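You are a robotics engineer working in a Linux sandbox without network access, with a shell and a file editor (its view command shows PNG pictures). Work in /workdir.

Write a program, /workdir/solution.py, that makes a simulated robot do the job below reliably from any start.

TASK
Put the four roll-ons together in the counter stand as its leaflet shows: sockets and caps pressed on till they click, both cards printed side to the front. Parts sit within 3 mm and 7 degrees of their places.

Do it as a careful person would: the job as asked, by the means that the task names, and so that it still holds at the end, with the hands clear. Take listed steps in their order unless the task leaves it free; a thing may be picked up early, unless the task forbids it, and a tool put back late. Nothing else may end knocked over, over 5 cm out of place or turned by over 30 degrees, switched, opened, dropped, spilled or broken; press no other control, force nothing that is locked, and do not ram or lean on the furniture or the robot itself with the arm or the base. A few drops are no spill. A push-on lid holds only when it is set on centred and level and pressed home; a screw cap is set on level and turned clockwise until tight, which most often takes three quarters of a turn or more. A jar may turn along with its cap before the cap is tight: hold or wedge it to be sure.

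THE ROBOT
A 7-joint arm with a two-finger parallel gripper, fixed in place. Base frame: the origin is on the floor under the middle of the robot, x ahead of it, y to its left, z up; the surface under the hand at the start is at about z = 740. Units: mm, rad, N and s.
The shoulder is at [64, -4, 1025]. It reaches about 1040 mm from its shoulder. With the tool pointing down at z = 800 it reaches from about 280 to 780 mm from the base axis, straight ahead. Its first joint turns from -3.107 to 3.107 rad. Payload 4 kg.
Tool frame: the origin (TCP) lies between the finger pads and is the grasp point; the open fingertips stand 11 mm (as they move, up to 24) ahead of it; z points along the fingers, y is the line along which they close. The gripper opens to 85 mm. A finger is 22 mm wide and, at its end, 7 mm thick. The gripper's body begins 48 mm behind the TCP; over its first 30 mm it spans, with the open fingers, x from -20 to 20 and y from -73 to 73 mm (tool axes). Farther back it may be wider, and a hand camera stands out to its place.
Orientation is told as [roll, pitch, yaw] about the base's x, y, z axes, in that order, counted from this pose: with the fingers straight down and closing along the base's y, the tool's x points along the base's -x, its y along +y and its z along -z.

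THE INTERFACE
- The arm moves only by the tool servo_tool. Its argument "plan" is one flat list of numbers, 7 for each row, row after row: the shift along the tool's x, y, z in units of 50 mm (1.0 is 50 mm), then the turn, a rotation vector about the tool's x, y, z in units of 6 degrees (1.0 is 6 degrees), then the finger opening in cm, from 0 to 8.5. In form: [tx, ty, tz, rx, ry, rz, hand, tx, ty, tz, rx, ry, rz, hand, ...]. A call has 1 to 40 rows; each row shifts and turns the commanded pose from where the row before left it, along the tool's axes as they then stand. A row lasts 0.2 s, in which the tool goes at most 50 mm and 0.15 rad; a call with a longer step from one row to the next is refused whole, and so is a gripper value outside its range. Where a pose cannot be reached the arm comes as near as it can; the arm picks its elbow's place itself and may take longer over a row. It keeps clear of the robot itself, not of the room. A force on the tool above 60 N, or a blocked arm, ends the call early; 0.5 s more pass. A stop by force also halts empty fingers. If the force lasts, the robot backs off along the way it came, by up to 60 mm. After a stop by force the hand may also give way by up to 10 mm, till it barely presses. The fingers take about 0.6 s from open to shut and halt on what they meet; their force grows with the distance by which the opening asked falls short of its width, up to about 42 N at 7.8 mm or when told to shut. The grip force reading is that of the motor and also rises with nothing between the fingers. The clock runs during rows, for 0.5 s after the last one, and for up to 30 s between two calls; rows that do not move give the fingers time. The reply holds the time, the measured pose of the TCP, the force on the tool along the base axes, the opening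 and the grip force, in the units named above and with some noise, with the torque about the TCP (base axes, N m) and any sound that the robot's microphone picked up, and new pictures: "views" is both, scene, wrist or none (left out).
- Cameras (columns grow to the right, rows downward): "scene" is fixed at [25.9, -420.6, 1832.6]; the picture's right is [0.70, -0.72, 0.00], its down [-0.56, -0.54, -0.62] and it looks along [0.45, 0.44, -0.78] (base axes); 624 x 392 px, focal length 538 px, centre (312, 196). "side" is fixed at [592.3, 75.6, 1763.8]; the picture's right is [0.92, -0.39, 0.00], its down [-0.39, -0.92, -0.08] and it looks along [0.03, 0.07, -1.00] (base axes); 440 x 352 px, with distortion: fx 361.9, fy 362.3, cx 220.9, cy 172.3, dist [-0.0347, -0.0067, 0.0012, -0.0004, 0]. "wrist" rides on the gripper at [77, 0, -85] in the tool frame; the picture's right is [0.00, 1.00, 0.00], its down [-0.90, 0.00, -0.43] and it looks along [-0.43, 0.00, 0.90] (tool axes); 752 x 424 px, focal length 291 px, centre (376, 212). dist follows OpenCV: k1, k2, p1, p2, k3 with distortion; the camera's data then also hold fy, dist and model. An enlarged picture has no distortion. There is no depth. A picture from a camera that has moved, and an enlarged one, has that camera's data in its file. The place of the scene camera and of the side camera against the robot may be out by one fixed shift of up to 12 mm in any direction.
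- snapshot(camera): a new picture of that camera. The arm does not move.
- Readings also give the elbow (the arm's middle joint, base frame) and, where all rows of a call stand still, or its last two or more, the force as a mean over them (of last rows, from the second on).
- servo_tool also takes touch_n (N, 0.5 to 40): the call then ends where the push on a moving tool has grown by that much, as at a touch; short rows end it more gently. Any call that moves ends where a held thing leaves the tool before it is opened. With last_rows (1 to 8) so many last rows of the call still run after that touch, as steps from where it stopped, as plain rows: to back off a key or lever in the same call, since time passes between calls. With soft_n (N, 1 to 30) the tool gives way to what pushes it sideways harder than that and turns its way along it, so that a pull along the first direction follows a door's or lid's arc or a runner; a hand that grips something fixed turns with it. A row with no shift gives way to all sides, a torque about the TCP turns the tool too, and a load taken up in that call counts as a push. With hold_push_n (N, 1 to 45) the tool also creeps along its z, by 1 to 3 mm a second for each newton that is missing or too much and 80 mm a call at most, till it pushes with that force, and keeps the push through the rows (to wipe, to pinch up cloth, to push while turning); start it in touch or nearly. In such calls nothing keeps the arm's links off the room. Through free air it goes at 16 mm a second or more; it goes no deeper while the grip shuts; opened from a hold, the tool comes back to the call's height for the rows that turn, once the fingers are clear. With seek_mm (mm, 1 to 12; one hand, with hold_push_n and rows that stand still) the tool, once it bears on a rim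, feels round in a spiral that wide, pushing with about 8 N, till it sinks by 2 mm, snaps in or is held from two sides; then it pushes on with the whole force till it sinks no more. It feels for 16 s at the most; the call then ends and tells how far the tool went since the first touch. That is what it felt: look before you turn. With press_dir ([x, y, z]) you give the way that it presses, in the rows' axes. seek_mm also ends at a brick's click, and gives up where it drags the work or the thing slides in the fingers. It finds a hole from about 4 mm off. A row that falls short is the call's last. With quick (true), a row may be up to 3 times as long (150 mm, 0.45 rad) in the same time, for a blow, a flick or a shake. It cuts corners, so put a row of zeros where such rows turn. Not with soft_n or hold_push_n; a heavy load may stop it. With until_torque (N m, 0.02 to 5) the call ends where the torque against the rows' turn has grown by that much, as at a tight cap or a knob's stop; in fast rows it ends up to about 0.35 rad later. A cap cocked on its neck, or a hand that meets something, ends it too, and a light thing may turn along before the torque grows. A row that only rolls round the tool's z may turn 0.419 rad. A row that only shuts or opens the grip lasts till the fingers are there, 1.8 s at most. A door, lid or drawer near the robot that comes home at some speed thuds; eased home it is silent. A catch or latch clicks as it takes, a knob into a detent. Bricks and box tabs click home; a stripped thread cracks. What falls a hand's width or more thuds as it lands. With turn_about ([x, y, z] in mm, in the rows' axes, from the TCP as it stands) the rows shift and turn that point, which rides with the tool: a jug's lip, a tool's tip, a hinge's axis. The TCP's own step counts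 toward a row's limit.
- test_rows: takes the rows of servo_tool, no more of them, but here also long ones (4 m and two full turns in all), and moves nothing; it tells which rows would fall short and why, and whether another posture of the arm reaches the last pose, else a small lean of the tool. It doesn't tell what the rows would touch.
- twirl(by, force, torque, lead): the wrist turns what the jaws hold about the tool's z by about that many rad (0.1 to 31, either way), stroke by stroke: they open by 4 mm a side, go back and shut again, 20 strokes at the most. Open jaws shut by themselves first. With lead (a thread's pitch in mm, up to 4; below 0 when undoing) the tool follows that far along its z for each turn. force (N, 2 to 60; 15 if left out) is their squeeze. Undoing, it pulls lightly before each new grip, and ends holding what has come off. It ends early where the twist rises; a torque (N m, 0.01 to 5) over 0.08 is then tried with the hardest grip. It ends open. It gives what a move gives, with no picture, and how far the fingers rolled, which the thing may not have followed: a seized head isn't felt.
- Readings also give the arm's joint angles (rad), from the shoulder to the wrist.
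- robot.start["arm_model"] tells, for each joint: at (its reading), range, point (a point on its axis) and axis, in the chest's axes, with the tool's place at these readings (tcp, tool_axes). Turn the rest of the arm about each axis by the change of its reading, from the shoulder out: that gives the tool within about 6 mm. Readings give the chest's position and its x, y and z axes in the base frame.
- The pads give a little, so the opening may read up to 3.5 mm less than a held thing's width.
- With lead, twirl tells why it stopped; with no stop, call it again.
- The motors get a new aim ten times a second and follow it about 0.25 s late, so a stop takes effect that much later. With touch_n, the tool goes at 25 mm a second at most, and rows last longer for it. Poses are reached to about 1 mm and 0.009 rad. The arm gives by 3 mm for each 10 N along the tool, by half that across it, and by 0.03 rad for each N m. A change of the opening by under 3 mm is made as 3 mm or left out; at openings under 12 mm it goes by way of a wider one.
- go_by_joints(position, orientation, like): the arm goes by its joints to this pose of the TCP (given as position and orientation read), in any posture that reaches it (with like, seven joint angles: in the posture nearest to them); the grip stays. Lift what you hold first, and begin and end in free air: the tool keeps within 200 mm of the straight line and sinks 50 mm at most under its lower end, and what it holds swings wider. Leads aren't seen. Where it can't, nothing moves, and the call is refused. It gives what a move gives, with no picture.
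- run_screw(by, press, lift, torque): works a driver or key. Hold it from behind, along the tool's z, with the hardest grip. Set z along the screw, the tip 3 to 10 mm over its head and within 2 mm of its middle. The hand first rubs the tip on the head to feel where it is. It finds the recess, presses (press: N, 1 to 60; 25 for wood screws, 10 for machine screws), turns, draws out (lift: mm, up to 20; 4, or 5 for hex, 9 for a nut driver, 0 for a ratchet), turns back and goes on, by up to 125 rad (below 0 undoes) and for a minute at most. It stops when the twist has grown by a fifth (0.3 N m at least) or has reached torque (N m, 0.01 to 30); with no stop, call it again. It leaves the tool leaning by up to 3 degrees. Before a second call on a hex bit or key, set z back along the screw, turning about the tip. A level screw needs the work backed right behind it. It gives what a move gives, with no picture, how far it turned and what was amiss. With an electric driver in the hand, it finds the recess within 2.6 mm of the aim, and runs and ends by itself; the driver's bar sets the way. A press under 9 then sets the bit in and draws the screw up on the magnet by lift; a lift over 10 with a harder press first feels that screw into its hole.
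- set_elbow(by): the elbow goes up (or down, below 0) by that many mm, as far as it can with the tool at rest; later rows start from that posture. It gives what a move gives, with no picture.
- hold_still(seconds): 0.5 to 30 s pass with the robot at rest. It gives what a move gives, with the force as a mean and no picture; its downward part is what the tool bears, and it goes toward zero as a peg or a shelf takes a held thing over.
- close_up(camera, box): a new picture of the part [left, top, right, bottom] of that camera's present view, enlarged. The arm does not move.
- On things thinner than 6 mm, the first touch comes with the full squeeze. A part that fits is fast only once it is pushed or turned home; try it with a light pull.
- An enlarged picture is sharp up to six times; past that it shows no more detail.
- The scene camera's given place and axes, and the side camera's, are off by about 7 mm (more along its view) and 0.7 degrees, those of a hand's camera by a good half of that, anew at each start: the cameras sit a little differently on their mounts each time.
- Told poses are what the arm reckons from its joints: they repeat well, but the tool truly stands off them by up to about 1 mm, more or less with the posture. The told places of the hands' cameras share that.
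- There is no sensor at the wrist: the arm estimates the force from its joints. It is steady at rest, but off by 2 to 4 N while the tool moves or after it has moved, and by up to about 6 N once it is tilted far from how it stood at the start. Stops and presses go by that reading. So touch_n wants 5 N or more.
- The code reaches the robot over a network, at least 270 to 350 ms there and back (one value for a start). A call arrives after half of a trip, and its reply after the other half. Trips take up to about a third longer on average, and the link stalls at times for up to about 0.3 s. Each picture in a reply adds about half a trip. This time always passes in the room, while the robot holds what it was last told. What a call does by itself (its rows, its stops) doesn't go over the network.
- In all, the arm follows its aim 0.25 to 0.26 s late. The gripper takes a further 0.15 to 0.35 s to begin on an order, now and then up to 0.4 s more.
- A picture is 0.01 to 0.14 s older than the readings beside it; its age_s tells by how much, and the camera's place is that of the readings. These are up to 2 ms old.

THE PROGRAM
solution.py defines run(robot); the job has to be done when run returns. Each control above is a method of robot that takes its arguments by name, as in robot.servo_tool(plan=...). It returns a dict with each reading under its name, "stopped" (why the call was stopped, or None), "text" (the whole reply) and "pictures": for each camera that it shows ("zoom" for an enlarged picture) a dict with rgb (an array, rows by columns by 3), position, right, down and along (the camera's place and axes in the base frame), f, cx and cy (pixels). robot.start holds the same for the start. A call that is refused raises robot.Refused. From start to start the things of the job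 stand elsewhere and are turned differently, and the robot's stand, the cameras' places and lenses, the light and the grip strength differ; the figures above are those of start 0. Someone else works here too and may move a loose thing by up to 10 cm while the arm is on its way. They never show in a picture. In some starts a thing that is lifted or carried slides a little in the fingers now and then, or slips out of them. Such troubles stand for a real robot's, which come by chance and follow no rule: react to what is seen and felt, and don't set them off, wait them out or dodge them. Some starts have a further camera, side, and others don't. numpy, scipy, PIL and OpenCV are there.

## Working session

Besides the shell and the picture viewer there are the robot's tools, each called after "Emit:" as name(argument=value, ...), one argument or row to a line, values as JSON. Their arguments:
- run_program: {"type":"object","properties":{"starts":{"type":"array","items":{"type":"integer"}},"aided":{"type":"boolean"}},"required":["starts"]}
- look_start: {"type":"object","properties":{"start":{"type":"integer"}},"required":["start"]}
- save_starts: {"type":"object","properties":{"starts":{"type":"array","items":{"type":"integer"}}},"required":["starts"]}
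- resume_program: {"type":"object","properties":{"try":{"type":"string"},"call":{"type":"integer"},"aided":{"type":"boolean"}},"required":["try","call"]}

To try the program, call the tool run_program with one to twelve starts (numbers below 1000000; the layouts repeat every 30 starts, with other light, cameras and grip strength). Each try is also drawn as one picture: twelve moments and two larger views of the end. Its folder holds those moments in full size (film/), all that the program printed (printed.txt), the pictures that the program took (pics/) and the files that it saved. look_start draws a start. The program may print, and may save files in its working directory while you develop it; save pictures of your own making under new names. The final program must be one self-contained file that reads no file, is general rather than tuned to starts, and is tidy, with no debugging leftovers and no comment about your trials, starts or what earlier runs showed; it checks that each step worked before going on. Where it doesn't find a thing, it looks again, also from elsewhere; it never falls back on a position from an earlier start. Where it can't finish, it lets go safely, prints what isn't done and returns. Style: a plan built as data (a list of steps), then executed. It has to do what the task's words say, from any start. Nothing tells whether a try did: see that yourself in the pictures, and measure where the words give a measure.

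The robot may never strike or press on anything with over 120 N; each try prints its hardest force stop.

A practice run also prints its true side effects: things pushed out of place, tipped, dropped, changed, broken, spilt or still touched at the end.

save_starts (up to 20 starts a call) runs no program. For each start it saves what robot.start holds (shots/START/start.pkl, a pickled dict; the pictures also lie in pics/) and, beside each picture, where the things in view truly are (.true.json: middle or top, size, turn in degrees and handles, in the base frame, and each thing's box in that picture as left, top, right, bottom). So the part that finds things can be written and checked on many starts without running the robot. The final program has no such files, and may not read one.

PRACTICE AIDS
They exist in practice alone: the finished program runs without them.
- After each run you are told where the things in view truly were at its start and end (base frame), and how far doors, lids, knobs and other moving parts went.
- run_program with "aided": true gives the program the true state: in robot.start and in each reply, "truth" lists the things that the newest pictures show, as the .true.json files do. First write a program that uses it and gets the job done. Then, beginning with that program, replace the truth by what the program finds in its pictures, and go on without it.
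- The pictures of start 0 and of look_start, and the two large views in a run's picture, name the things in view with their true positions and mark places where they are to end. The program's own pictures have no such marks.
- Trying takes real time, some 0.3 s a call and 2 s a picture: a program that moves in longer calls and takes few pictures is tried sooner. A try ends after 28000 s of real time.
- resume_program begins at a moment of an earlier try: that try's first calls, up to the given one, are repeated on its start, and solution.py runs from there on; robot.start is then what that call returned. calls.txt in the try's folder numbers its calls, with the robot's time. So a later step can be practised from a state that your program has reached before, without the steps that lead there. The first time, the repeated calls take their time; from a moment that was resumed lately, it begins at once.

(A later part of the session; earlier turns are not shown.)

Emit:
resume_program(
  try="runs/012_start0",
  call=178,
  aided=true,
)

```text
start 0: the program ran to its end; ended at 436 s after 61 calls; force stops 0; side effects: none; picture: runs/015_start0/film.png
truly, at the start (base frame, mm): wooden counter stand middle [615.0, 120.0, 756.0], turned -90.0 degrees; green well plate middle [464.0, 150.0, 748.0], turned 65.0 degrees; green header card middle [678.0, 467.0, 810.0], turned 2.0 degrees; yellow ticket middle [544.0, 460.0, 768.0], turned 2.0 degrees; brown roll-on bottle middle [617.0, 369.0, 772.0], turned 122.0 degrees; white roller ball middle [510.0, -184.0, 752.0], turned 31.0 degrees; brown roll-on bottle middle [452.0, 400.0, 772.0], turned 119.0 degrees; white roller ball middle [771.0, -160.0, 752.0], turned -103.0 degrees; brown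 roll-on bottle middle [717.0, 382.0, 772.0], turned 1.0 degrees; white roller ball middle [712.0, 253.0, 752.0], turned -112.0 degrees; brown roll-on bottle middle [844.0, 378.0, 772.0], turned 86.0 degrees; white roller ball middle [724.0, 171.0, 752.0], turned -45.0 degrees; white ball socket middle [514.0, 373.0, 750.0], turned -82.0 degrees; orange cap middle [447.0, -140.0, 760.0], turned -120.0 degrees; white ball socket middle [534.0, 319.0, 750.0], turned 29.0 degrees; orange cap middle [569.0, -140.0, 760.0], turned -81.0 degrees
truly, at the end (base frame, mm): wooden counter stand middle [615.0, 120.0, 756.0], turned -90.0 degrees; green well plate middle [616.0, 121.0, 764.0], turned 90.0 degrees; green header card middle [660.0, 121.0, 818.0], turned -90.0 degrees; yellow ticket middle [567.0, 121.0, 776.0], turned -90.0 degrees; brown roll-on bottle middle [616.0, 201.0, 788.0], turned -149.0 degrees; brown roll-on bottle middle [617.0, 149.0, 788.0], turned -153.0 degrees; white roller ball middle [771.0, -160.0, 752.0], turned -103.0 degrees; brown roll-on bottle middle [717.0, 382.0, 772.0], turned 1.0 degrees; white roller ball middle [712.0, 253.0, 752.0], turned -112.0 degrees; brown roll-on bottle middle [844.0, 378.0, 772.0], turned 86.0 degrees; white roller ball middle [724.0, 171.0, 752.0], turned -45.0 degrees; white ball socket middle [514.0, 373.0, 750.0], turned -82.0 degrees; orange cap middle [617.0, 149.0, 828.0], turned -30.0 degrees; orange cap middle [569.0, -140.0, 760.0], turned -81.0 degrees; white ball socket middle [614.0, 299.0, 750.0], turned -97.0 degrees; orange cap middle [629.0, -128.0, 760.0], turned -91.0 degrees
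901.0] [0.002, 0.001, 1.566] F [0.8, -1.5, 2.2] w 6.1 0.0  
35 servo  389.7 [664.2, 119.3, 901.0] [0.002, 0.001, 1.566] F [0.3, -1.1, 1.8] w 6.1 0.1  
36 servo  392.6 [659.3, 119.3, 901.1] [0.002, 0.001, 1.566] F [1.0, -1.2, 1.7] w 6.1 0.1  
37 servo  394.9 [659.8, 119.5, 908.0] [0.002, 0.002, 1.574] F [0.8, -0.7, 0.6] w 6.1 0.1  
38 servo  397.0 [659.6, 119.1, 925.0] [0.002, 0.002, 1.576] F [-0.3, -0.5, -0.1] w 6.1 0.1  
   header card 0.99 [0.86 0.65 0.52] [0.07 0.   0.03]
[([660.0, 121.0, 818.0], 0)]
40 servo  399.3 [659.4, 119.2, 985.5] [-0.004, 0.002, 1.574] F [0.9, -0.2, 0.0] w 6.1 0.0  
41 servo  400.6 [659.3, 119.3, 985.2] [-0.002, 0.002, 1.574] F [0.8, -0.2, 0.0] w 16.0 0.0  
42 servo  402.3 [659.3, 119.0, 924.8] [-0.003, 0.002, 1.566] F [-1.7, 0.9, 1.4] w 16.0 0.0  
   header card 0.91 [0.75 2.15 0.61] [0.81 0.   0.01]
[([660.0, 121.0, 818.0], 0)]
44 servo  405.2 [659.8, 119.5, 900.4] [-0.003, 0.002, 1.566] F [1.3, -1.3, 3.7] w 16.0 0.1  
45 servo  406.5 [659.8, 119.5, 900.7] [-0.003, 0.002, 1.566] F [1.5, -1.3, 3.7] w 6.1 0.1  
46 servo  408.6 [654.8, 119.5, 900.7] [-0.003, 0.002, 1.566] F [2.9, -1.0, 2.1] w 6.1 0.1  
47 servo  411.4 [659.6, 119.1, 900.7] [0.0, -0.004, 1.573] F [0.2, 0.7, 2.4] w 6.1 0.0  
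48 servo  413.7 [659.9, 119.5, 907.4] [0.0, -0.004, 1.573] F [0.5, 0.7, 0.8] w 6.1 0.2  
49 servo  415.7 [659.7, 119.7, 924.5] [0.0, -0.004, 1.573] F [-0.6, 0.2, 0.9] w 6.1 0.0  
   header card 0.97 [-0.92 -0.11 -0.89] [-3.78  0.    0.09]
[([664.0, 121.0, 818.0], 4)]
51 servo  418.1 [659.8, 119.4, 985.1] [0.0, -0.004, 1.573] F [0.9, -0.4, 0.7] w 6.1 0.0  
52 servo  419.6 [659.7, 119.4, 984.8] [0.0, -0.004, 1.573] F [0.9, -0.5, 0.6] w 16.0 0.1  
53 servo  421.3 [659.9, 119.3, 924.1] [0.0, 0.002, 1.572] F [0.1, -0.9, 1.7] w 16.0 0.0  
   header card 0.94 [-0.99 -0.15 -0.6 ] [-3.79  0.    0.02]
[([664.0, 121.0, 818.0], 4)]
55 servo  424.4 [667.2, 119.5, 900.3] [0.0, 0.002, 1.572] F [1.2, -0.9, 3.1] w 16.0 0.0  
56 servo  425.9 [667.3, 119.4, 900.7] [-0.002, 0.002, 1.565] F [1.3, -0.8, 3.2] w 6.1 0.1  
57 servo  427.5 [664.5, 119.5, 900.7] [-0.002, 0.002, 1.565] F [2.5, -1.0, 2.1] w 6.1 0.1  
58 servo  430.4 [659.5, 119.4, 900.3] [-0.002, 0.002, 1.565] F [1.0, -1.6, 2.5] w 6.1 0.0  
59 servo  432.9 [659.1, 119.0, 907.9] [-0.002, 0.002, 1.565] F [-0.3, -0.4, 0.7] w 6.1 0.0  
60 servo  435.1 [659.7, 118.8, 924.7] [-0.002, 0.002, 1.565] F [0.9, 1.6, 0.0] w 6.1 0.1  
   header card 0.91 [0.58 0.13 0.44] [ 0.12 -0.    0.07]
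[([660.0, 121.0, 818.0], 0)]
```

```bash
cd /workdir && cut -c1-150 runs/015_start0/printed.txt | head -32;  grep -v servo runs/015_start0/printed.txt | tail -n +8
```

```text
1 servo  329.6 [561.3, 120.1, 810.9] [-0.161, 0.007, 1.576] F [0.4, -0.3, 2.2] w 6.1 0.1  
2 servo  330.9 [561.3, 120.1, 810.9] [-0.161, 0.007, 1.576] F [0.4, -0.2, 2.1] w 6.1 0.1  
3 servo  333.8 [563.3, 119.5, 814.5] [-0.223, 0.004, 1.569] F [0.9, -0.6, 0.4] w 6.1 0.1  
4 servo  336.4 [563.2, 120.0, 822.4] [-0.23, -0.004, 1.569] F [0.7, -0.1, 0.9] w 6.1 0.1  
5 servo  338.4 [563.2, 118.8, 839.5] [-0.23, -0.004, 1.569] F [-0.4, -0.4, -0.6] w 6.1 0.1  
   ticket 0.79 [-1.03  1.01  1.5 ] [ 1.29 -0.   -0.  ]
[([569.0, 121.0, 776.0], 0)]
7 servo  340.8 [563.3, 119.5, 899.2] [-0.23, -0.004, 1.569] F [0.7, -0.7, 0.5] w 6.1 0.0  
8 servo  342.3 [563.3, 119.4, 898.9] [-0.23, -0.004, 1.569] F [0.6, -0.6, 0.4] w 16.0 0.0  
9 servo  344.1 [560.2, 119.3, 838.3] [-0.325, 0.005, 1.569] F [1.6, 0.7, 2.0] w 16.0 0.1  
   ticket 0.83 [-0.65  1.41  1.38] [ 2.01  0.   -0.03]
[([569.0, 121.0, 776.0], 0)]
11 servo  346.9 [561.2, 119.2, 813.3] [-0.325, 0.005, 1.569] F [0.1, 0.3, 2.8] w 16.0 0.0  
12 servo  348.4 [561.3, 119.3, 813.6] [-0.325, 0.005, 1.569] F [0.2, 0.1, 2.7] w 6.1 0.1  
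13 servo  350.5 [556.2, 119.2, 814.2] [-0.325, 0.005, 1.569] F [1.8, 0.5, 0.7] w 6.1 0.0  
14 servo  354.0 [562.9, 119.4, 815.3] [-0.23, 0.0, 1.567] F [0.1, 1.6, 2.0] w 6.1 0.1  
15 servo  356.3 [562.8, 119.1, 822.0] [-0.23, 0.0, 1.569] F [1.0, 0.5, 0.2] w 6.1 0.0  
16 servo  358.4 [563.8, 119.1, 839.1] [-0.23, 0.0, 1.567] F [1.0, 0.2, 0.7] w 6.1 0.0  
   ticket 0.86 [0.3  0.26 0.37] [8.77 0.   0.35]
[([567.0, 121.0, 776.0], 10)]
18 servo  360.8 [563.2, 119.0, 899.0] [-0.231, 0.0, 1.569] F [0.3, -0.2, 1.1] w 6.1 0.1  
19 servo  362.1 [563.1, 118.9, 898.9] [-0.231, 0.0, 1.569] F [0.4, -0.2, 1.0] w 16.0 0.1  
20 servo  363.8 [560.1, 119.2, 838.5] [-0.323, -0.002, 1.573] F [1.6, -0.1, 2.4] w 16.0 0.1  
   ticket 0.96 [-2.18  1.05  1.52] [ 9.77  0.01 -0.12]
[([567.0, 121.0, 776.0], 10)]
22 servo  366.7 [554.8, 119.7, 814.6] [-0.323, -0.002, 1.573] F [1.3, -0.7, 3.3] w 16.0 0.1  
23 servo  368.0 [554.8, 119.8, 814.8] [-0.323, -0.002, 1.573] F [1.2, -0.8, 3.3] w 6.1 0.1  
24 servo  369.5 [556.1, 119.6, 814.6] [-0.323, -0.002, 1.573] F [0.6, -0.6, 2.3] w 6.1 0.1  
25 servo  373.1 [563.2, 119.2, 815.0] [-0.225, 0.003, 1.571] F [1.2, -1.1, 1.8] w 6.1 0.0  
26 servo  375.5 [563.7, 119.2, 822.5] [-0.225, 0.003, 1.571] F [0.1, -0.6, 1.6] w 6.1 0.0  
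27 servo  377.6 [562.3, 119.1, 839.4] [-0.232, -0.002, 1.571] F [1.7, -0.5, 0.1] w 6.1 0.0  
   ticket 0.97 [-0.31  0.56  1.1 ] [ 9.03  0.   -0.02]
[([567.0, 121.0, 776.0], 10)]
   ticket 0.97 [-0.31  0.56  1.1 ] [ 9.03  0.   -0.02]
[([567.0, 121.0, 776.0], 10)]
   header card 0.91 [-1.16 -0.17 -0.91] [-1.51  0.    0.03]
[([662.0, 121.0, 818.0], 1)]
   header card 0.99 [0.86 0.65 0.52] [0.07 0.   0.03]
[([660.0, 121.0, 818.0], 0)]
   header card 0.91 [0.75 2.15 0.61] [0.81 0.   0.01]
[([660.0, 121.0, 818.0], 0)]
   header card 0.97 [-0.92 -0.11 -0.89] [-3.78  0.    0.09]
[([664.0, 121.0, 818.0], 4)]
   header card 0.94 [-0.99 -0.15 -0.6 ] [-3.79  0.    0.02]
[([664.0, 121.0, 818.0], 4)]
   header card 0.91 [0.58 0.13 0.44] [ 0.12 -0.    0.07]
[([660.0, 121.0, 818.0], 0)]
```

```bash
cd /workdir; ls dev dev/src runs; wc -l dev/src/*.py; cat dev/mk.sh dev/dbg.py dev/xl.py
```

```text
dev:
ba.py
c1.py
c2.py
cal0.pk
cal31.pk
cal32.pk
cal33.pk
cal34.pk
cal35.pk
cal36.pk
cal37.pk
cal38.pk
cal39.pk
core.py
dbg.py
e1.py
e2.py
e3.py
e4.py
e5.py
e6.py
e7.py
joint.py
k005.npy
m1.pk
m1.py
m2.py
mk.sh
src
t0.py
t1.py
t2.py
t3.py
t4.py
tomo.py
util.py
x1.py
x2.py
x3.py
xl.py
xlib.py

dev/src:
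10_geometry.py
20_shapes.py
30_vision.py
40_calibrate.py
50_detect.py
60_arm.py
70_job.py

runs:
003_start0
004_start0
005_start0
006_start30
006_start31
006_start32
006_start33
006_start34
006_start35
006_start36
006_start37
006_start38
006_start39
007_start0
008_start0
009_start0
010_start0
011_start0
012_start0
013_start0
014_start0
015_start0
  185 dev/src/10_geometry.py
  153 dev/src/20_shapes.py
  200 dev/src/30_vision.py
   14 dev/src/40_calibrate.py
  132 dev/src/50_detect.py
  115 dev/src/60_arm.py
  354 dev/src/70_job.py
 1153 total
#!/bin/bash
cd /workdir/dev; (for f in src/*.py "$@"; do cat $f; echo; echo; done) > ../solution.py
# development harness
import pickle, os, time, traceback
np.set_printoptions(suppress=True, precision=1, linewidth=250)
_LOG=open('notes.txt','w'); _R=[None]
def note(*a): print('%4d'%(_R[0].n if _R[0] else 0),*a,file=_LOG,flush=True)
class Tap:
    def __init__(s, robot): s.r=robot; s.start=robot.start; s.Refused=robot.Refused; s.log=[]; s.n=0; s.truth=[]
    def __getattr__(s, name):
        def call(**kw):
            r=getattr(s.r,name)(**kw); s.n+=1
            s.log.append((name,kw,{k:v for k,v in r.items() if k not in('pictures',)}))
            if 'truth' in r: s.truth=r['truth']
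            odd={k:v for k,v in r.items() if 'stopped' not in k and k not in("joints allow a turn about the tool's z of",'mean force','text','t','position','orientation','ft_force','moment','width','finger_force','joint angles','elbow','chest position','chest axes','pictures','arm_model','truth')}
            if r.get('stopped') and 'changed by as much' not in r['stopped']: odd['stopped']=r['stopped']
            if odd and odd!={'heard':'snap'} and name in('servo_tool','hold_still'): note('   !!',r['t'],r['position'],r['width'],odd)
            return r
        return call
_run=run
def run(robot):
    tap=_R[0]=Tap(robot); t0=time.time()
    try: _run(tap)
    except Exception as e:
        note(traceback.format_exc()); print('EXC',repr(e))
    finally:
        note('end, real',round(time.time()-t0),'cpu',round(time.process_time())); pickle.dump(tap.log,open('calls.pkl','wb'))
# exploration helpers (development only)
import pickle, os
np.set_printoptions(suppress=True, precision=2, linewidth=170)
class Tap:
    def __init__(s, robot): s.r=robot; s.start=robot.start; s.Refused=robot.Refused; s.log=[('start',robot.start,None,None)]; s.loud=1
    def __getattr__(s, name):
        def call(**kw):
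            r=getattr(s.r,name)(**kw); s.log.append((name,r,None,None))
            if 'truth' in r: s.truth=r['truth']
            if s.loud and 'position' in r and name!='snapshot':
                print(len(s.log)-1,name[:5],{k:v for k,v in kw.items() if k!='plan'} or '',round(r['t'],1),r['position'],r['orientation'],'F',r['ft_force'],'w',r['width'],r['finger_force'],(r['stopped'] or '')[:30],{k:v for k,v in r.items() if 'stopped' not in k and k not in("joints allow a turn about the tool's z of",'mean force','stopped','text','t','position','orientation','ft_force','moment','width','finger_force','joint angles','elbow','chest position','chest axes','pictures','arm_model','truth')} or '')
            return r
        return call
    def save(s): pickle.dump(s.log,open('log.pkl','wb'))
def true(robot,word):
    return [t for t in robot.start['truth'] if t['name'].split()[-1]==word]
def tpose(t): return frame((t['centre'][0],t['centre'][1],t['foot_top_z'][0]),np.radians(t['yaw'])*Z)
def show(tag,T): print('  ',tag,T[:3,3],np.degrees(turn_of(T)))
def _calib(arm,st):
    sx,sy,_=st[:3,3]; vs=[];zs=[]
    for T in (tool_frame((sx,sy,900),-np.pi/2),tool_frame((sx-50,sy,870),-np.pi,(0.7,0)),tool_frame((sx,sy,900),-1.5*np.pi)):
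        arm.move(T); vs.append(arm.view()); zs.append(arm.view(st[:3,3]+16*Z,110))
    st,c=calibrate(arm.camera,st,vs+zs); show('stand',st); show('mount',arm.camera.mount); return st
def restore(arm):
    import ast
    l=[x for x in open('/workdir/runs/007_start0/printed.txt') if x.startswith('STATE')][0][6:]
    a,b,c=ast.literal_eval('['+l.replace(']] [','] ],[').strip()+']')
    arm.camera.mount=np.array(b); arm.camera.table_colour=np.array(c); return np.array(a)
FREE=(2,2,2,.05,.05,0)
def xpick(arm,shape,pose,tipz,spin,lean=(0,0),open_=None,squeeze=0):
    w=2*shape.radius; G=lambda pose:tool_frame(pose[:3,3]+(tipz+fingertip(w))*Z,spin,lean)
    if arm.pose[2,3]<900: arm.move(shifted(arm.aim,(900-arm.aim[2,3])*Z),rest=0)
    up=G(pose).copy(); up[2,3]=900
    arm.move(up,shifted(G(pose),(shape.height-tipz+15)*Z),opening=open_ or w+20)
    f=fit(shape,pose,[arm.view(pose[:3,3]+shape.height/2*Z,shape.height*.7+10)],SLIDE); print('  found',f.pose[:3,3]-pose[:3,3],round(f.share,2),f.seen); pose=f.pose
    arm.move(G(pose),touch_n=8,step=10)
    arm.move(opening=squeeze,rest=1); held=inverse(arm.pose)@pose
    up=arm.aim.copy(); up[2,3]=900; arm.move(up,step=25)
    return xheld(arm,shape,held)
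def xheld(arm,shape,held):
    v=arm.view(apply(arm.pose@held,shape.height/2*Z),shape.height*.7+10)
    f=fit(shape,v.tool@held,[v],FREE,(3,1.5,.8,.5)); show('in hand %.2f %d'%(f.share,f.seen),inverse(v.tool@held)@f.pose)
    return inverse(v.tool)@f.pose
def xgoal(seat,held,spin):
    best=min((seat@frame(turn=a*Z)@inverse(held) for a in np.radians(np.arange(0,360,.5))),key=lambda T:abs(attitude(T)[3]-spin))
    return best
def xhover(arm,shape,seat,held,spin,gap):
    P=xgoal(seat,held,spin); up=P.copy(); up[2,3]=max(900,P[2,3]+gap+30)
    here=arm.aim.copy(); here[2,3]=up[2,3]
    arm.move(here,up,shifted(P,gap*Z),step=30); held=xheld(arm,shape,held); print('  off',apply(inverse(seat),(arm.pose@held)[:3,3]))
    return held,xgoal(seat,held,spin)
```

```bash
cd /workdir/dev/src; cat 10_geometry.py 20_shapes.py
```

```text
import itertools
from collections import namedtuple
from functools import cached_property, lru_cache

import cv2
import numpy as np
from scipy import ndimage
from scipy.spatial.transform import Rotation


# ---------------------------------------------------------------- frames (4 x 4, mm and rad)

X, Y, Z = np.eye(3)


def frame(position=(0, 0, 0), turn=(0, 0, 0)):
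    """The frame at a position, turned by a rotation vector or matrix."""
    T = np.eye(4)
    turn = np.asarray(turn, float)
    T[:3, :3] = turn if turn.ndim == 2 else cv2.Rodrigues(turn)[0]
    T[:3, 3] = position
    return T


def inverse(T):
    return frame(-T[:3, 3] @ T[:3, :3], T[:3, :3].T)


def apply(T, points):
    return np.asarray(points, float) @ T[:3, :3].T + T[:3, 3]


def shifted(T, by):
    return frame(by) @ T


def turn_of(T):
    return Rotation.from_matrix(T[:3, :3]).as_rotvec()


def heading(T):
    return np.arctan2(T[1, 0], T[0, 0])


def tilt_of(T):
    return np.arccos(np.clip(T[2, 2], -1, 1))


def wrap(angle):
    return (angle + np.pi) % (2 * np.pi) - np.pi


def length(v):
    return np.sqrt(np.sum(np.square(v), axis=-1))


def unit(v):
    return v / np.maximum(length(v), 1e-9)[..., None]


def direction(angle):
    return np.stack([np.cos(angle), np.sin(angle), np.zeros_like(angle)], axis=-1)


# ---------------------------------------------------------------- solids and their edges
# An edge sample is a row: point, tangent, the way across the edge, and the hue that falls
# off in that way (all zeros where any change of colour will do).

PLAIN = np.zeros(3)
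GREEN = np.array([-1.0, 1.0, 0.0])
RED = np.array([1.0, -1.0, 0.0])
WHITE = np.array([-0.5, 0.0, 0.7])
YELLOW = np.array([0.25, 0.25, -0.5])
BRIGHT = np.array([0.2, 0.2, 0.2])


def samples(points, tangent, across, hue):
    return np.hstack([np.broadcast_to(a, points.shape) for a in (points, tangent, across, hue)])


def segment(a, b, across, hue=PLAIN, step=4.0):
    a, b = np.asarray(a, float), np.asarray(b, float)
    n = max(2, int(length(b - a) / step))
    points = a + (b - a) * ((np.arange(n) + 0.5) / n)[:, None]
    return samples(points, unit(b - a), across, hue)


def ring(centre, radius, hue=PLAIN, across=None, step=2.0):
    out = direction(np.linspace(0, 2 * np.pi, max(12, int(2 * np.pi * radius / step)), False))
    return samples(np.asarray(centre) + radius * out, np.cross(Z, out),
                   out if across is None else across, hue)


def carried(edges, T):
    turned = (edges[:, :9].reshape(-1, 3, 3) @ T[:3, :3].T).reshape(-1, 9)
    return np.hstack([turned[:, :3] + T[:3, 3], turned[:, 3:], edges[:, 9:]])


def clip_rays(start, way, low, high):
    """The stretch of start + t * way, 0 < t < 1, that lies between the bounds."""
    way = np.where(np.abs(way) < 1e-9, 1e-9, way)
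    a, b = (low - start) / way, (high - start) / way
    return np.maximum(np.minimum(a, b).max(1), 0), np.minimum(np.maximum(a, b).min(1), 1)


class Box:
    def __init__(self, xs, ys, zs):
        self.low, self.high = np.sort(np.array([xs, ys, zs], float), axis=1).T

    def distance(self, points):
        q = np.maximum(self.low - points, points - self.high)
        return length(np.maximum(q, 0)) + np.minimum(q.max(-1), 0)

    def hides(self, points, eye, margin):
        enter, leave = clip_rays(points, eye - points, self.low - margin, self.high + margin)
        return enter < leave

    def surface(self, step):
        axes = [np.linspace(a, b, 1 + int(np.ceil((b - a) / step)))
                for a, b in zip(self.low, self.high)]
        grid = np.stack(np.meshgrid(*axes), -1).reshape(-1, 3)
        return grid[self.distance(grid) > -1e-6]

    def edges(self, eye, hue, creases=False, step=4.0):
        """The outline as seen from the eye, and with creases the edges inside it."""
        found, bounds = [], {-1: self.low, 1: self.high}
        for (i, j), si, sj in itertools.product(((0, 1), (1, 2), (2, 0)), (-1, 1), (-1, 1)):
            facing = sum(int(s * (eye[k] - bounds[s][k]) > 0) for k, s in ((i, si), (j, sj)))
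            if facing == 1 or (facing == 2 and creases):
                ends, across = np.array([self.low, self.high]), np.zeros(3)
                ends[:, i], ends[:, j], across[i], across[j] = bounds[si][i], bounds[sj][j], si, sj
                found.append(segment(*ends, across, hue if facing == 1 else PLAIN, step))
        return np.vstack(found)


class Round:
    """A convex solid turned about z from a profile of (radius, height), foot first."""

    def __init__(self, profile, at=(0, 0, 0)):
        self.profile, self.at = np.array(profile, float), np.array(at, float)
        self.radius, self.low, self.high = self.profile[:, 0].max(), profile[0][1], profile[-1][1]

    def distance(self, points):
        p = points - self.at
        q = np.stack([length(p[..., :2]) - self.radius,
                      np.maximum(self.low - p[..., 2], p[..., 2] - self.high)], -1)
        return length(np.maximum(q, 0)) + np.minimum(q.max(-1), 0)

    def hides(self, points, eye, margin):
        start, way = points - self.at, eye - points
        enter, leave = clip_rays(start[:, 2:], way[:, 2:], self.low - margin, self.high + margin)
        t = -np.sum(start[:, :2] * way[:, :2], 1) / np.maximum(np.sum(way[:, :2] ** 2, 1), 1e-9)
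        nearest = start + np.clip(t, enter, leave)[:, None] * way
        return (enter < leave) & (length(nearest[:, :2]) < self.radius + margin)

    def surface(self, step):
        return np.vstack([ring(self.at + z * Z, self.radius, step=step)[:, :3] for z in
                          np.linspace(self.low, self.high, 2 + int((self.high - self.low) / step))])

    def edges(self, eye, hue, ends=(True, True), step=2.0):
        """The outline as seen from the eye; ends tells whether foot and top count."""
        eye, found = eye - self.at, []
        rise = unit(np.diff(self.profile, axis=0))
        normals = np.vstack([[0, -1], rise[:, ::-1] * [1, -1], [0, 1]])
        for k, (r, z) in enumerate(self.profile):
            if (k == 0 and not ends[0]) or (k == len(rise) and not ends[1]):
                continue
            rim = ring(z * Z, r, hue, step=step)
            below, above = (n[0] * rim[:, 6:9] + n[1] * Z for n in normals[k:k + 2])
            rim[:, 6:9] = below + above
            sight = eye - rim[:, :3]
            found.append(rim[np.sum(below * sight, 1) * np.sum(above * sight, 1) < 0])
        for (r0, z0), (r1, z1), (nr, nz) in zip(self.profile, self.profile[1:], normals[1:]):
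            cosine = (nr * r0 + nz * (z0 - eye[2])) / max(nr * length(eye[:2]), 1e-9)
            if abs(cosine) < 1:
                for out in direction(np.arctan2(eye[1], eye[0]) + np.arccos(cosine) * np.array([-1, 1])):
                    found.append(segment(r0 * out + z0 * Z, r1 * out + z1 * Z, nr * out + nz * Z, hue, step))
        found = np.vstack(found + [np.zeros((0, 12))])
        found[:, :3] += self.at
        return found


def near_side(rim, eye):
    """The samples of a ring round the z axis that lie on the wall facing the eye."""
    return rim[np.sum(unit(rim[:, :3] * [1, 1, 0]) * unit(eye - rim[:, :3]), 1) > 0.2]
# ---------------------------------------------------------------- the parts

class Shape:
    """A part's form in its own frame: the origin under its middle, z up.

    It is searched for by its paint, which fills its outline (half length, half width) at a level.
    """
    solids = screens = ()
    turned = False


class Stand(Shape):
    """x runs along the row of wells and y to the back."""
    name, paint, level, outline, count = 'stand', 'wood', 16, (128, 56), 1
    deck, height = 16.0, 32.0
    screens = (Box((-127.2, 127.2), (-55.5, 55.5), (3, deck)), Box((-128, 128), (34, 56), (deck, 32)),
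               Box((-45, 45), (-56, -36), (deck, 26)))
    pegs = tuple(Round([(4, 16), (4, 25), (2, 28)], (x, 0, 0)) for x in (-114, 114))
    solids = screens + pegs

    def edges(self, eye):
        found = [self.screens[0].edges(eye, RED)] + [p.edges(eye, PLAIN, (False, False)) for p in self.pegs]
        for block, half in zip(self.screens[1:], (90.5, 30.75)):
            top, y = block.high[2], (block.low[1] + block.high[1]) / 2
            edges = block.edges(eye, PLAIN, True)
            found.append(edges[edges[:, 2] > top - 0.01])
            found += [segment((s * half, y - 1.5, top - 1.2), (s * half, y + 1.5, top - 1.2), s * X, -BRIGHT, 0.5)
                      for s in (-1, 1)]
        return np.vstack(found)


class Plate(Shape):
    name, paint, level, outline, count = 'plate', 'green', 10, (126, 27), 1
    wells, height = (-81, -27, 27, 81), 16.0
    solids = screens = (Box((-125.6, 125.6), (-26.7, 26.7), (2, height)),)

    def edges(self, eye):
        holes = [(x, 19.15) for x in self.wells] + [(-114, 4.3), (114, 4.3)]
        return np.vstack([self.solids[0].edges(eye, GREEN)] + [ring((x, 0, self.height), r, -GREEN) for x, r in holes])


class Bottle(Shape):
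    name, paint, level, outline, count = 'bottle', 'dark', 56, (15, 15), 4
    turned, height, radius = True, 64.0, 18.6
    label, neck = Round([(radius, 18.8), (radius, 46.8)]), Round([(15, 57), (15, 63.6)])
    solids = (Round([(radius, 0), (radius, 52)]), Round([(15, 52), (15, height)]))

    def edges(self, eye):
        bands = [near_side(ring(z * Z, self.radius, hue, way * Z, 1.5), eye)
                 for z, hue, way in ((18.8, GREEN, -1), (22.8, BRIGHT, -1), (42.8, BRIGHT, 1), (46.8, GREEN, 1))]
        return np.vstack(bands + [self.label.edges(eye, PLAIN, (False, False)), ring(63.9 * Z, 13.5, -BRIGHT),
                                  self.neck.edges(eye, -BRIGHT, (False, True))])


class Socket(Shape):
    name, paint, level, outline, count = 'socket', 'white', 13, (14, 14), 4
    turned, height, radius = True, 20.0, 15.35
    cup = Round([(13.6, 5.6), (radius, 8), (radius, 18.2), (14.42, height)])
    solids = (cup, Round([(13, 0), (13, 6)]))

    def edges(self, eye):
        return np.vstack([self.cup.edges(eye, WHITE, (False, False), 1.5), ring(self.height * Z, 14.42, BRIGHT, step=1.5),
                          ring(self.height * Z, 13.32, -BRIGHT, step=1.5)])


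class Ball(Shape):
    name, paint, level, outline, count = 'ball', 'white', 14, (12, 12), 4
    turned, height, radius = True, 25.0, 12.5
    solids = (Round([(radius, 0), (radius, height)]),)

    def edges(self, eye):
        middle = self.radius * Z
        away, w = length(eye - middle), unit(eye - middle)
        u = unit(np.cross(w, X + 0.1 * Y))
        outline = ring(self.radius ** 2 / away * Z, self.radius * np.sqrt(1 - (self.radius / away) ** 2), WHITE, step=1.0)
        return carried(outline, frame(middle, np.array([u, np.cross(w, u), w]).T))


class Cap(Shape):
    name, paint, level, outline, count = 'cap', 'orange', 20, (18, 18), 4
    turned, height, radius = True, 39.5, 18.2
    solids = (Round([(radius, 0.6), (radius, 35.3), (17.33, height)]),)

    def edges(self, eye):
        return np.vstack([self.solids[0].edges(eye, RED, step=1.5), near_side(ring(self.height * Z, 17.33, step=1.5), eye)])


class Card(Shape):
    """Upright, x along its foot and the print facing -y."""
    count = 1

    def __init__(self, name, paint, hue, half, height):
        self.name, self.paint, self.hue, self.half, self.height = name, paint, hue, half, height
        self.level, self.outline = 19 + height / 2, (half, 3)
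        self.solids = (Box((-half, half), (-1.4, 1.4), (0, height)),)

    def edges(self, eye):
        return self.solids[0].edges(eye, self.hue, step=self.half / 30)


class Pads(Shape):
    """The pads of the open fingers, in the tool's frame."""
    lines = (((11, 49.3, -23), (11, 49.3, 4), Y, PLAIN), ((11, 44.2, -23), (11, 44.2, 4), Y, -BRIGHT),
             ((-11, 42.7, -23), (-11, 42.7, 2), -Y, -BRIGHT), ((-4, 42.7, 11), (4, 42.7, 11), -Y, -BRIGHT),
             ((9, 45, 10.35), (9, 49, 10.35), Z, PLAIN), ((11, 45, -26.5), (11, 49, -26.5), Z, -BRIGHT))

    def edges(self, eye):
        return np.vstack([segment(a * flip, b * flip, across * flip, hue, 0.8)
                          for flip in np.array([(1, 1, 1), (1, -1, 1)]) for a, b, across, hue in self.lines])


STAND, PLATE, BOTTLE, SOCKET, BALL, CAP = Stand(), Plate(), Bottle(), Socket(), Ball(), Cap()
HEADER, TICKET = Card('header card', 'green', GREEN, 90, 125), Card('ticket', 'yellow', YELLOW, 30, 40)


# ---------------------------------------------------------------- the hand

def knuckle(opening):
    """Where a finger's link meets the finger, as the tool's y and z."""
    return np.array([opening / 2 + 7.5, np.sqrt(57.5 ** 2 - (opening / 2 - 5.7) ** 2) - 77.5])


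def fingertip(opening):
    return knuckle(opening)[1] + 44.5


def finger_solids(opening):
    """The fingers and their links as (solid, pose) pairs in the tool's frame."""
    gap, joint, tip = opening / 2, knuckle(opening), fingertip(opening)
    swing = 0.8 * (1 - opening / 85)
    crank = np.array([30.6, -83.5]) + 31.7 * direction(swing - 0.12)[:2]
    heel = joint + (18, -6.5)
    found = []
    for side in (np.eye(4), frame(turn=np.pi * Z)):
        for solid in (Box((-11, 11), (gap, gap + 7.5), (tip - 38, tip)),
                      Box((-8, 8), (gap + 7.5, gap + 14), (tip - 38, tip - 10))):
            found.append((solid, side))
        for a, b, half in (((13.2, -77.5), joint, 19.5), (joint, heel, 14), (heel, crank, 14), ((30.6, -83.5), crank, 14)):
            way = np.subtract(b, a)
            found.append((Box((-half, half), (-6, length(way) + 6), (-6.5, 6.5)),
                          side @ frame((0, *a), np.arctan2(way[1], way[0]) * X)))
    return found + [(Box((-20, 20), (-30, 30), (-100, -64)), np.eye(4))]


HAND_BODY = np.vstack([solid.surface(14) for solid in (
    Round([(42, -140), (42, -80)]), Round([(46, -310), (46, -140)]), Box((55, 107), (-22, 22), (-116, -73)),
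    Box((-65, -35), (-22, 22), (-130, -85)), Box((40, 85), (-45, 45), (-185, -140)))])


@lru_cache(None)
def hand_points(opening):
    """Points all over the hand, in the tool's frame."""
    return np.vstack([apply(pose, solid.surface(13)) for solid, pose in finger_solids(opening)] + [HAND_BODY])
```

```bash
cd /workdir/dev/src; cat 30_vision.py 40_calibrate.py
```

```text
# ---------------------------------------------------------------- pictures

CAMERA_IN_TOOL = frame((76.9, 0, -84.1), np.array([[0, 1, 0], [-0.9027, 0, -0.4303], [-0.4303, 0, 0.9027]]).T)


class Camera:
    """What is learnt about a camera: how it truly sits, and how the table looks to it."""

    def __init__(self):
        self.mount = np.eye(4)
        self.table_colour = np.array([180.0, 150.0, 105.0])


def table_colour(rgb):
    """The commonest light tan in a picture."""
    pixels = rgb[::3, ::3].reshape(-1, 3).astype(float)
    pixels = pixels[pixels.min(1) > 40]
    tints = np.log(pixels[:, [0, 2]] / pixels[:, 1:2])
    tint = np.array([0.19, -0.35])
    for width in (0.2, 0.12, 0.08, 0.05, 0.05):
        near = length((tints - tint) * [1.5, 1]) < width
        tint = np.median(tints[near], axis=0) if near.any() else tint
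    return np.median(pixels[near], axis=0)


def sort_colours(colours):
    """A mask for each paint that occurs on the table."""
    light = colours.mean(2) + 0.02
    red = (colours[..., 0] - colours[..., 1]) / light
    blue = (colours[..., 2] - colours[..., :2].mean(2)) / light
    table = (np.abs(red) < 0.1) & (np.abs(blue) < 0.14) & (light > 0.3)
    light = light / (np.median(light[table]) if table.mean() > 0.05 else 1)
    warm = (red > 0.17) & (red > -0.4 * blue)
    orange = warm & (light > 0.35) & (light + red - blue > 1.45)
    return {'table': table,
            'white': (blue > 0.17) & (np.abs(red + 0.1) < 0.1) & (light > 0.6),
            'orange': orange,
            'wood': warm & (light > 0.15) & ~orange,
            'green': (red < -0.3) & (blue < 0.5) & (light > 0.15),
            'yellow': (blue < -0.5) & (red > -0.15) & ~warm & (light > 0.35),
            'dark': (light < 0.36) & (red > -0.25)}


class View:
    """One picture, with colours scaled so that the table is grey."""

    def __init__(self, picture, camera, opening=None):
        axes = np.array([picture['right'], picture['down'], picture['along']]).T
        self.told = frame(picture['position'], Rotation.from_matrix(axes).as_matrix())
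        self.camera, self.rgb, self.f = camera, picture['rgb'], picture['f']
        self.centre = np.array([picture['cx'], picture['cy']]) - 0.5
        self.size = np.array(self.rgb.shape[1::-1])
        self.tool = self.told @ inverse(CAMERA_IN_TOOL)
        self.hand = [] if opening is None else [(s, self.tool @ T) for s, T in finger_solids(opening)]

    @property
    def pose(self):
        return self.told @ self.camera.mount

    @cached_property
    def colours(self):
        return cv2.GaussianBlur((self.rgb / self.camera.table_colour).astype(np.float32), (0, 0), 0.6)

    @cached_property
    def free(self):
        """1 where the fingers do not block the view."""
        mask = np.ones(self.rgb.shape[:2], np.float32)
        for solid, pose in self.hand:
            corners = self.project(apply(pose, solid.surface(100)))
            cv2.fillConvexPoly(mask, cv2.convexHull(np.clip(corners, -1e4, 1e4).astype(np.int32)), 0)
        return cv2.erode(mask, np.ones((9, 9)))

    @cached_property
    def paints(self):
        return {name: mask * self.free for name, mask in sort_colours(self.colours).items()}

    def pixels(self, local):
        return self.centre + self.f * local[..., :2] / np.maximum(local[..., 2:], 1e-3)

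    def project(self, points):
        return self.pixels(apply(inverse(self.pose), points))

    def shows(self, pixels, border=0):
        return np.all((pixels >= border) & (pixels <= self.size - 1 - border), axis=-1)

    def rays(self, pixels):
        flat = (pixels - self.centre) / self.f
        return np.concatenate([flat, np.ones(flat.shape[:-1] + (1,))], -1) @ self.pose[:3, :3].T

    def on_level(self, pixels, z):
        rays, eye = self.rays(pixels), self.pose[:3, 3]
        return eye + rays * ((z - eye[2]) / np.minimum(rays[..., 2], -1e-3))[..., None]


def read(image, pixels, outside=0):
    at = np.clip(pixels, -1e4, 1e4).astype(np.float32)
    return cv2.remap(image, at[..., 0], at[..., 1], cv2.INTER_LINEAR, borderValue=outside)


def hidden(points, eye, solids, margin):
    """Which points lie behind one of the (solid, pose) pairs."""
    out = np.zeros(len(points), bool)
    for solid, pose in solids:
        back = inverse(pose)
        out |= solid.hides(apply(back, points), apply(back, eye), margin)
    return out


# ---------------------------------------------------------------- fitting shapes to edges

Sighting = namedtuple('Sighting', 'view camera shape pose blockers')
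Match = namedtuple('Match', 'points normals targets scale weight')


def match_edges(sighting, reach):
    """Looks across each visible model edge, up to reach mm, for its edge in the picture."""
    view, camera, shape, pose, blockers = sighting
    eye = apply(inverse(pose), camera[:3, 3])
    edges = shape.edges(eye)
    lifted = edges[:, :3] + 4 * unit(eye - edges[:, :3])
    seen = ~hidden(lifted, eye, [(s, np.eye(4)) for s in shape.screens], -0.3)
    seen &= ~hidden(apply(pose, lifted), camera[:3, 3], blockers, 0.6)
    local = inverse(camera) @ pose
    seen &= view.shows(view.pixels(apply(local, edges[:, :3])), 4)
    points, tangent, across, hue = np.split(edges[seen], 4, axis=1)
    if not len(points):
        return Match(points, np.zeros((0, 2)), np.zeros((0, 2)), np.zeros(0), np.zeros(0))
    at, ahead, beside = (view.pixels(apply(local, points + 0.2 * d)) for d in (0, tangent, across))
    along = unit(ahead - at)
    normals = along[:, ::-1] * [1, -1]
    normals *= np.where(np.sum(normals * (beside - at), 1) < 0, -1, 1)[:, None]
    scale = view.f / apply(local, points)[:, 2]
    span = max(reach * np.median(scale), 2.0)
    step = max(0.5, span / 16)
    offsets = step * np.arange(-int(span / step) - 4, int(span / step) + 5)
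    lines = at[:, None] + offsets[:, None] * normals[:, None]
    colours = view.colours
    profile = sum(read(colours, lines + k * along[:, None]) for k in (-1.5, 0, 1.5)) / 3
    fall = -4 * ndimage.gaussian_filter1d(profile, 1.3, axis=1, order=1)
    strength = np.where(hue.any(1)[:, None], np.sum(fall * hue[:, None], 2), 0.4 * length(fall))
    strength /= np.sqrt(np.maximum(profile.mean((1, 2)), 0.2))[:, None]
    left, mid, right = strength[:, 2:-4], strength[:, 3:-3], strength[:, 4:-2]
    peak = (mid >= left) & (mid > right) & (mid > 0.025) & view.shows(lines[:, 3:-3], 2)
    best = np.argmax(peak * np.sqrt(np.abs(mid)) / (1 + (offsets[3:-3] / span) ** 2), axis=1)
    left, mid, right, peak = (a[np.arange(len(best)), best] for a in (left, mid, right, peak))
    offset = offsets[3:-3][best] + step * 0.5 * (right - left) / np.maximum(2 * mid - left - right, 1e-6)
    return Match(points, normals, at + (peak * offset)[:, None] * normals, scale, peak * np.clip(mid / 0.1, 0, 1))


def misses(sighting, match):
    """How far, in mm, the model's edges are from those found in the picture."""
    at = sighting.view.pixels(apply(inverse(sighting.camera) @ sighting.pose, match.points))
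    return np.sum((at - match.targets) * match.normals, 1) / match.scale


def align(sightings, spread, reaches):
    """Finds the numbers x, each about as large as its spread, with which sightings(x) fit.

    Returns x and, for each sighting, how many edge samples fit and how many were in view.
    """
    spread = np.asarray(spread, float)
    x, free = np.zeros(len(spread)), np.flatnonzero(spread)
    for reach in reaches:
        matches = [match_edges(s, reach) for s in sightings(x)]
        weight = np.concatenate([m.weight for m in matches])
        noise = np.maximum(reach / 4, 0.3 / np.concatenate([m.scale for m in matches]))

        def errors(x):
            return np.concatenate([misses(s, m) for s, m in zip(sightings(x), matches)]) / noise

        now = errors(x)
        slope = np.array([errors(x + 0.01 * spread * (np.arange(len(x)) == k)) - now for k in free]).T / 0.01
        move = np.zeros(len(free))
        for _ in range(8):
            trust = 0.25 * weight / (1 + (now + slope @ move) ** 2)
            move = -np.linalg.solve((slope.T * trust) @ slope + np.eye(len(free)),
                                    (slope.T * trust) @ now + x[free] / spread[free])
        x[free] += move * spread[free]
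    counts = [(np.sum((m.weight > 0) & (np.abs(misses(s, m)) < np.maximum(reach / 2, 0.8 / m.scale))), len(m.weight))
              for s, m in zip(sightings(x), matches)]
    return x, np.array(counts)


Fit = namedtuple('Fit', 'pose share seen')
SLIDE = (10, 10, 0, 0, 0, 0)
SLIDE_AND_TURN = (10, 10, 0, 0, 0, 0.2)


def fit(shape, pose, views, spread, reaches=(5, 3, 1.5, 0.8), blockers=(), about=None):
    """Moves a shape until its edges fit the views, along and about its own axes or the given ones."""
    about = pose if about is None else about
    rest = inverse(about) @ pose

    def sightings(x):
        moved = about @ frame(x[:3], x[3:]) @ rest
        return [Sighting(v, v.pose, shape, moved, v.hand + list(blockers)) for v in views]

    x, counts = align(sightings, spread, reaches)
    good, seen = counts.sum(0)
    return Fit(sightings(x)[0].pose, good / max(seen, 1), seen)
def calibrate(camera, stand, views):
    """Finds how the hand camera sits, from the finger pads and the stand seen from all round."""
    def sightings(x, with_stand=True):
        mount, place = camera.mount @ frame(x[:3], x[3:6]), stand @ frame(x[6:9], x[9] * Z)
        found = [Sighting(v, v.told @ mount, Pads(), v.tool, []) for v in views[:3]]
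        for v, sway in zip(views * with_stand, x[10:].reshape(-1, 3)):
            found.append(Sighting(v, v.told @ frame(sway) @ mount, Stand(), place, v.hand))
        return found

    x, _ = align(lambda x: sightings(x, False), [4] * 3 + [0.004] * 3 + [0] * 4, (8, 5, 3, 2, 1, 0.5))
    camera.mount = camera.mount @ frame(x[:3], x[3:6])
    x, counts = align(sightings, [2] * 3 + [0.01] * 3 + [8, 8, 2, 0.1] + [0.4] * 3 * len(views), (6, 3, 1.5, 1, 0.6, 0.6))
    camera.mount = camera.mount @ frame(x[:3], x[3:6])
    return stand @ frame(x[6:9], x[9] * Z), counts
```

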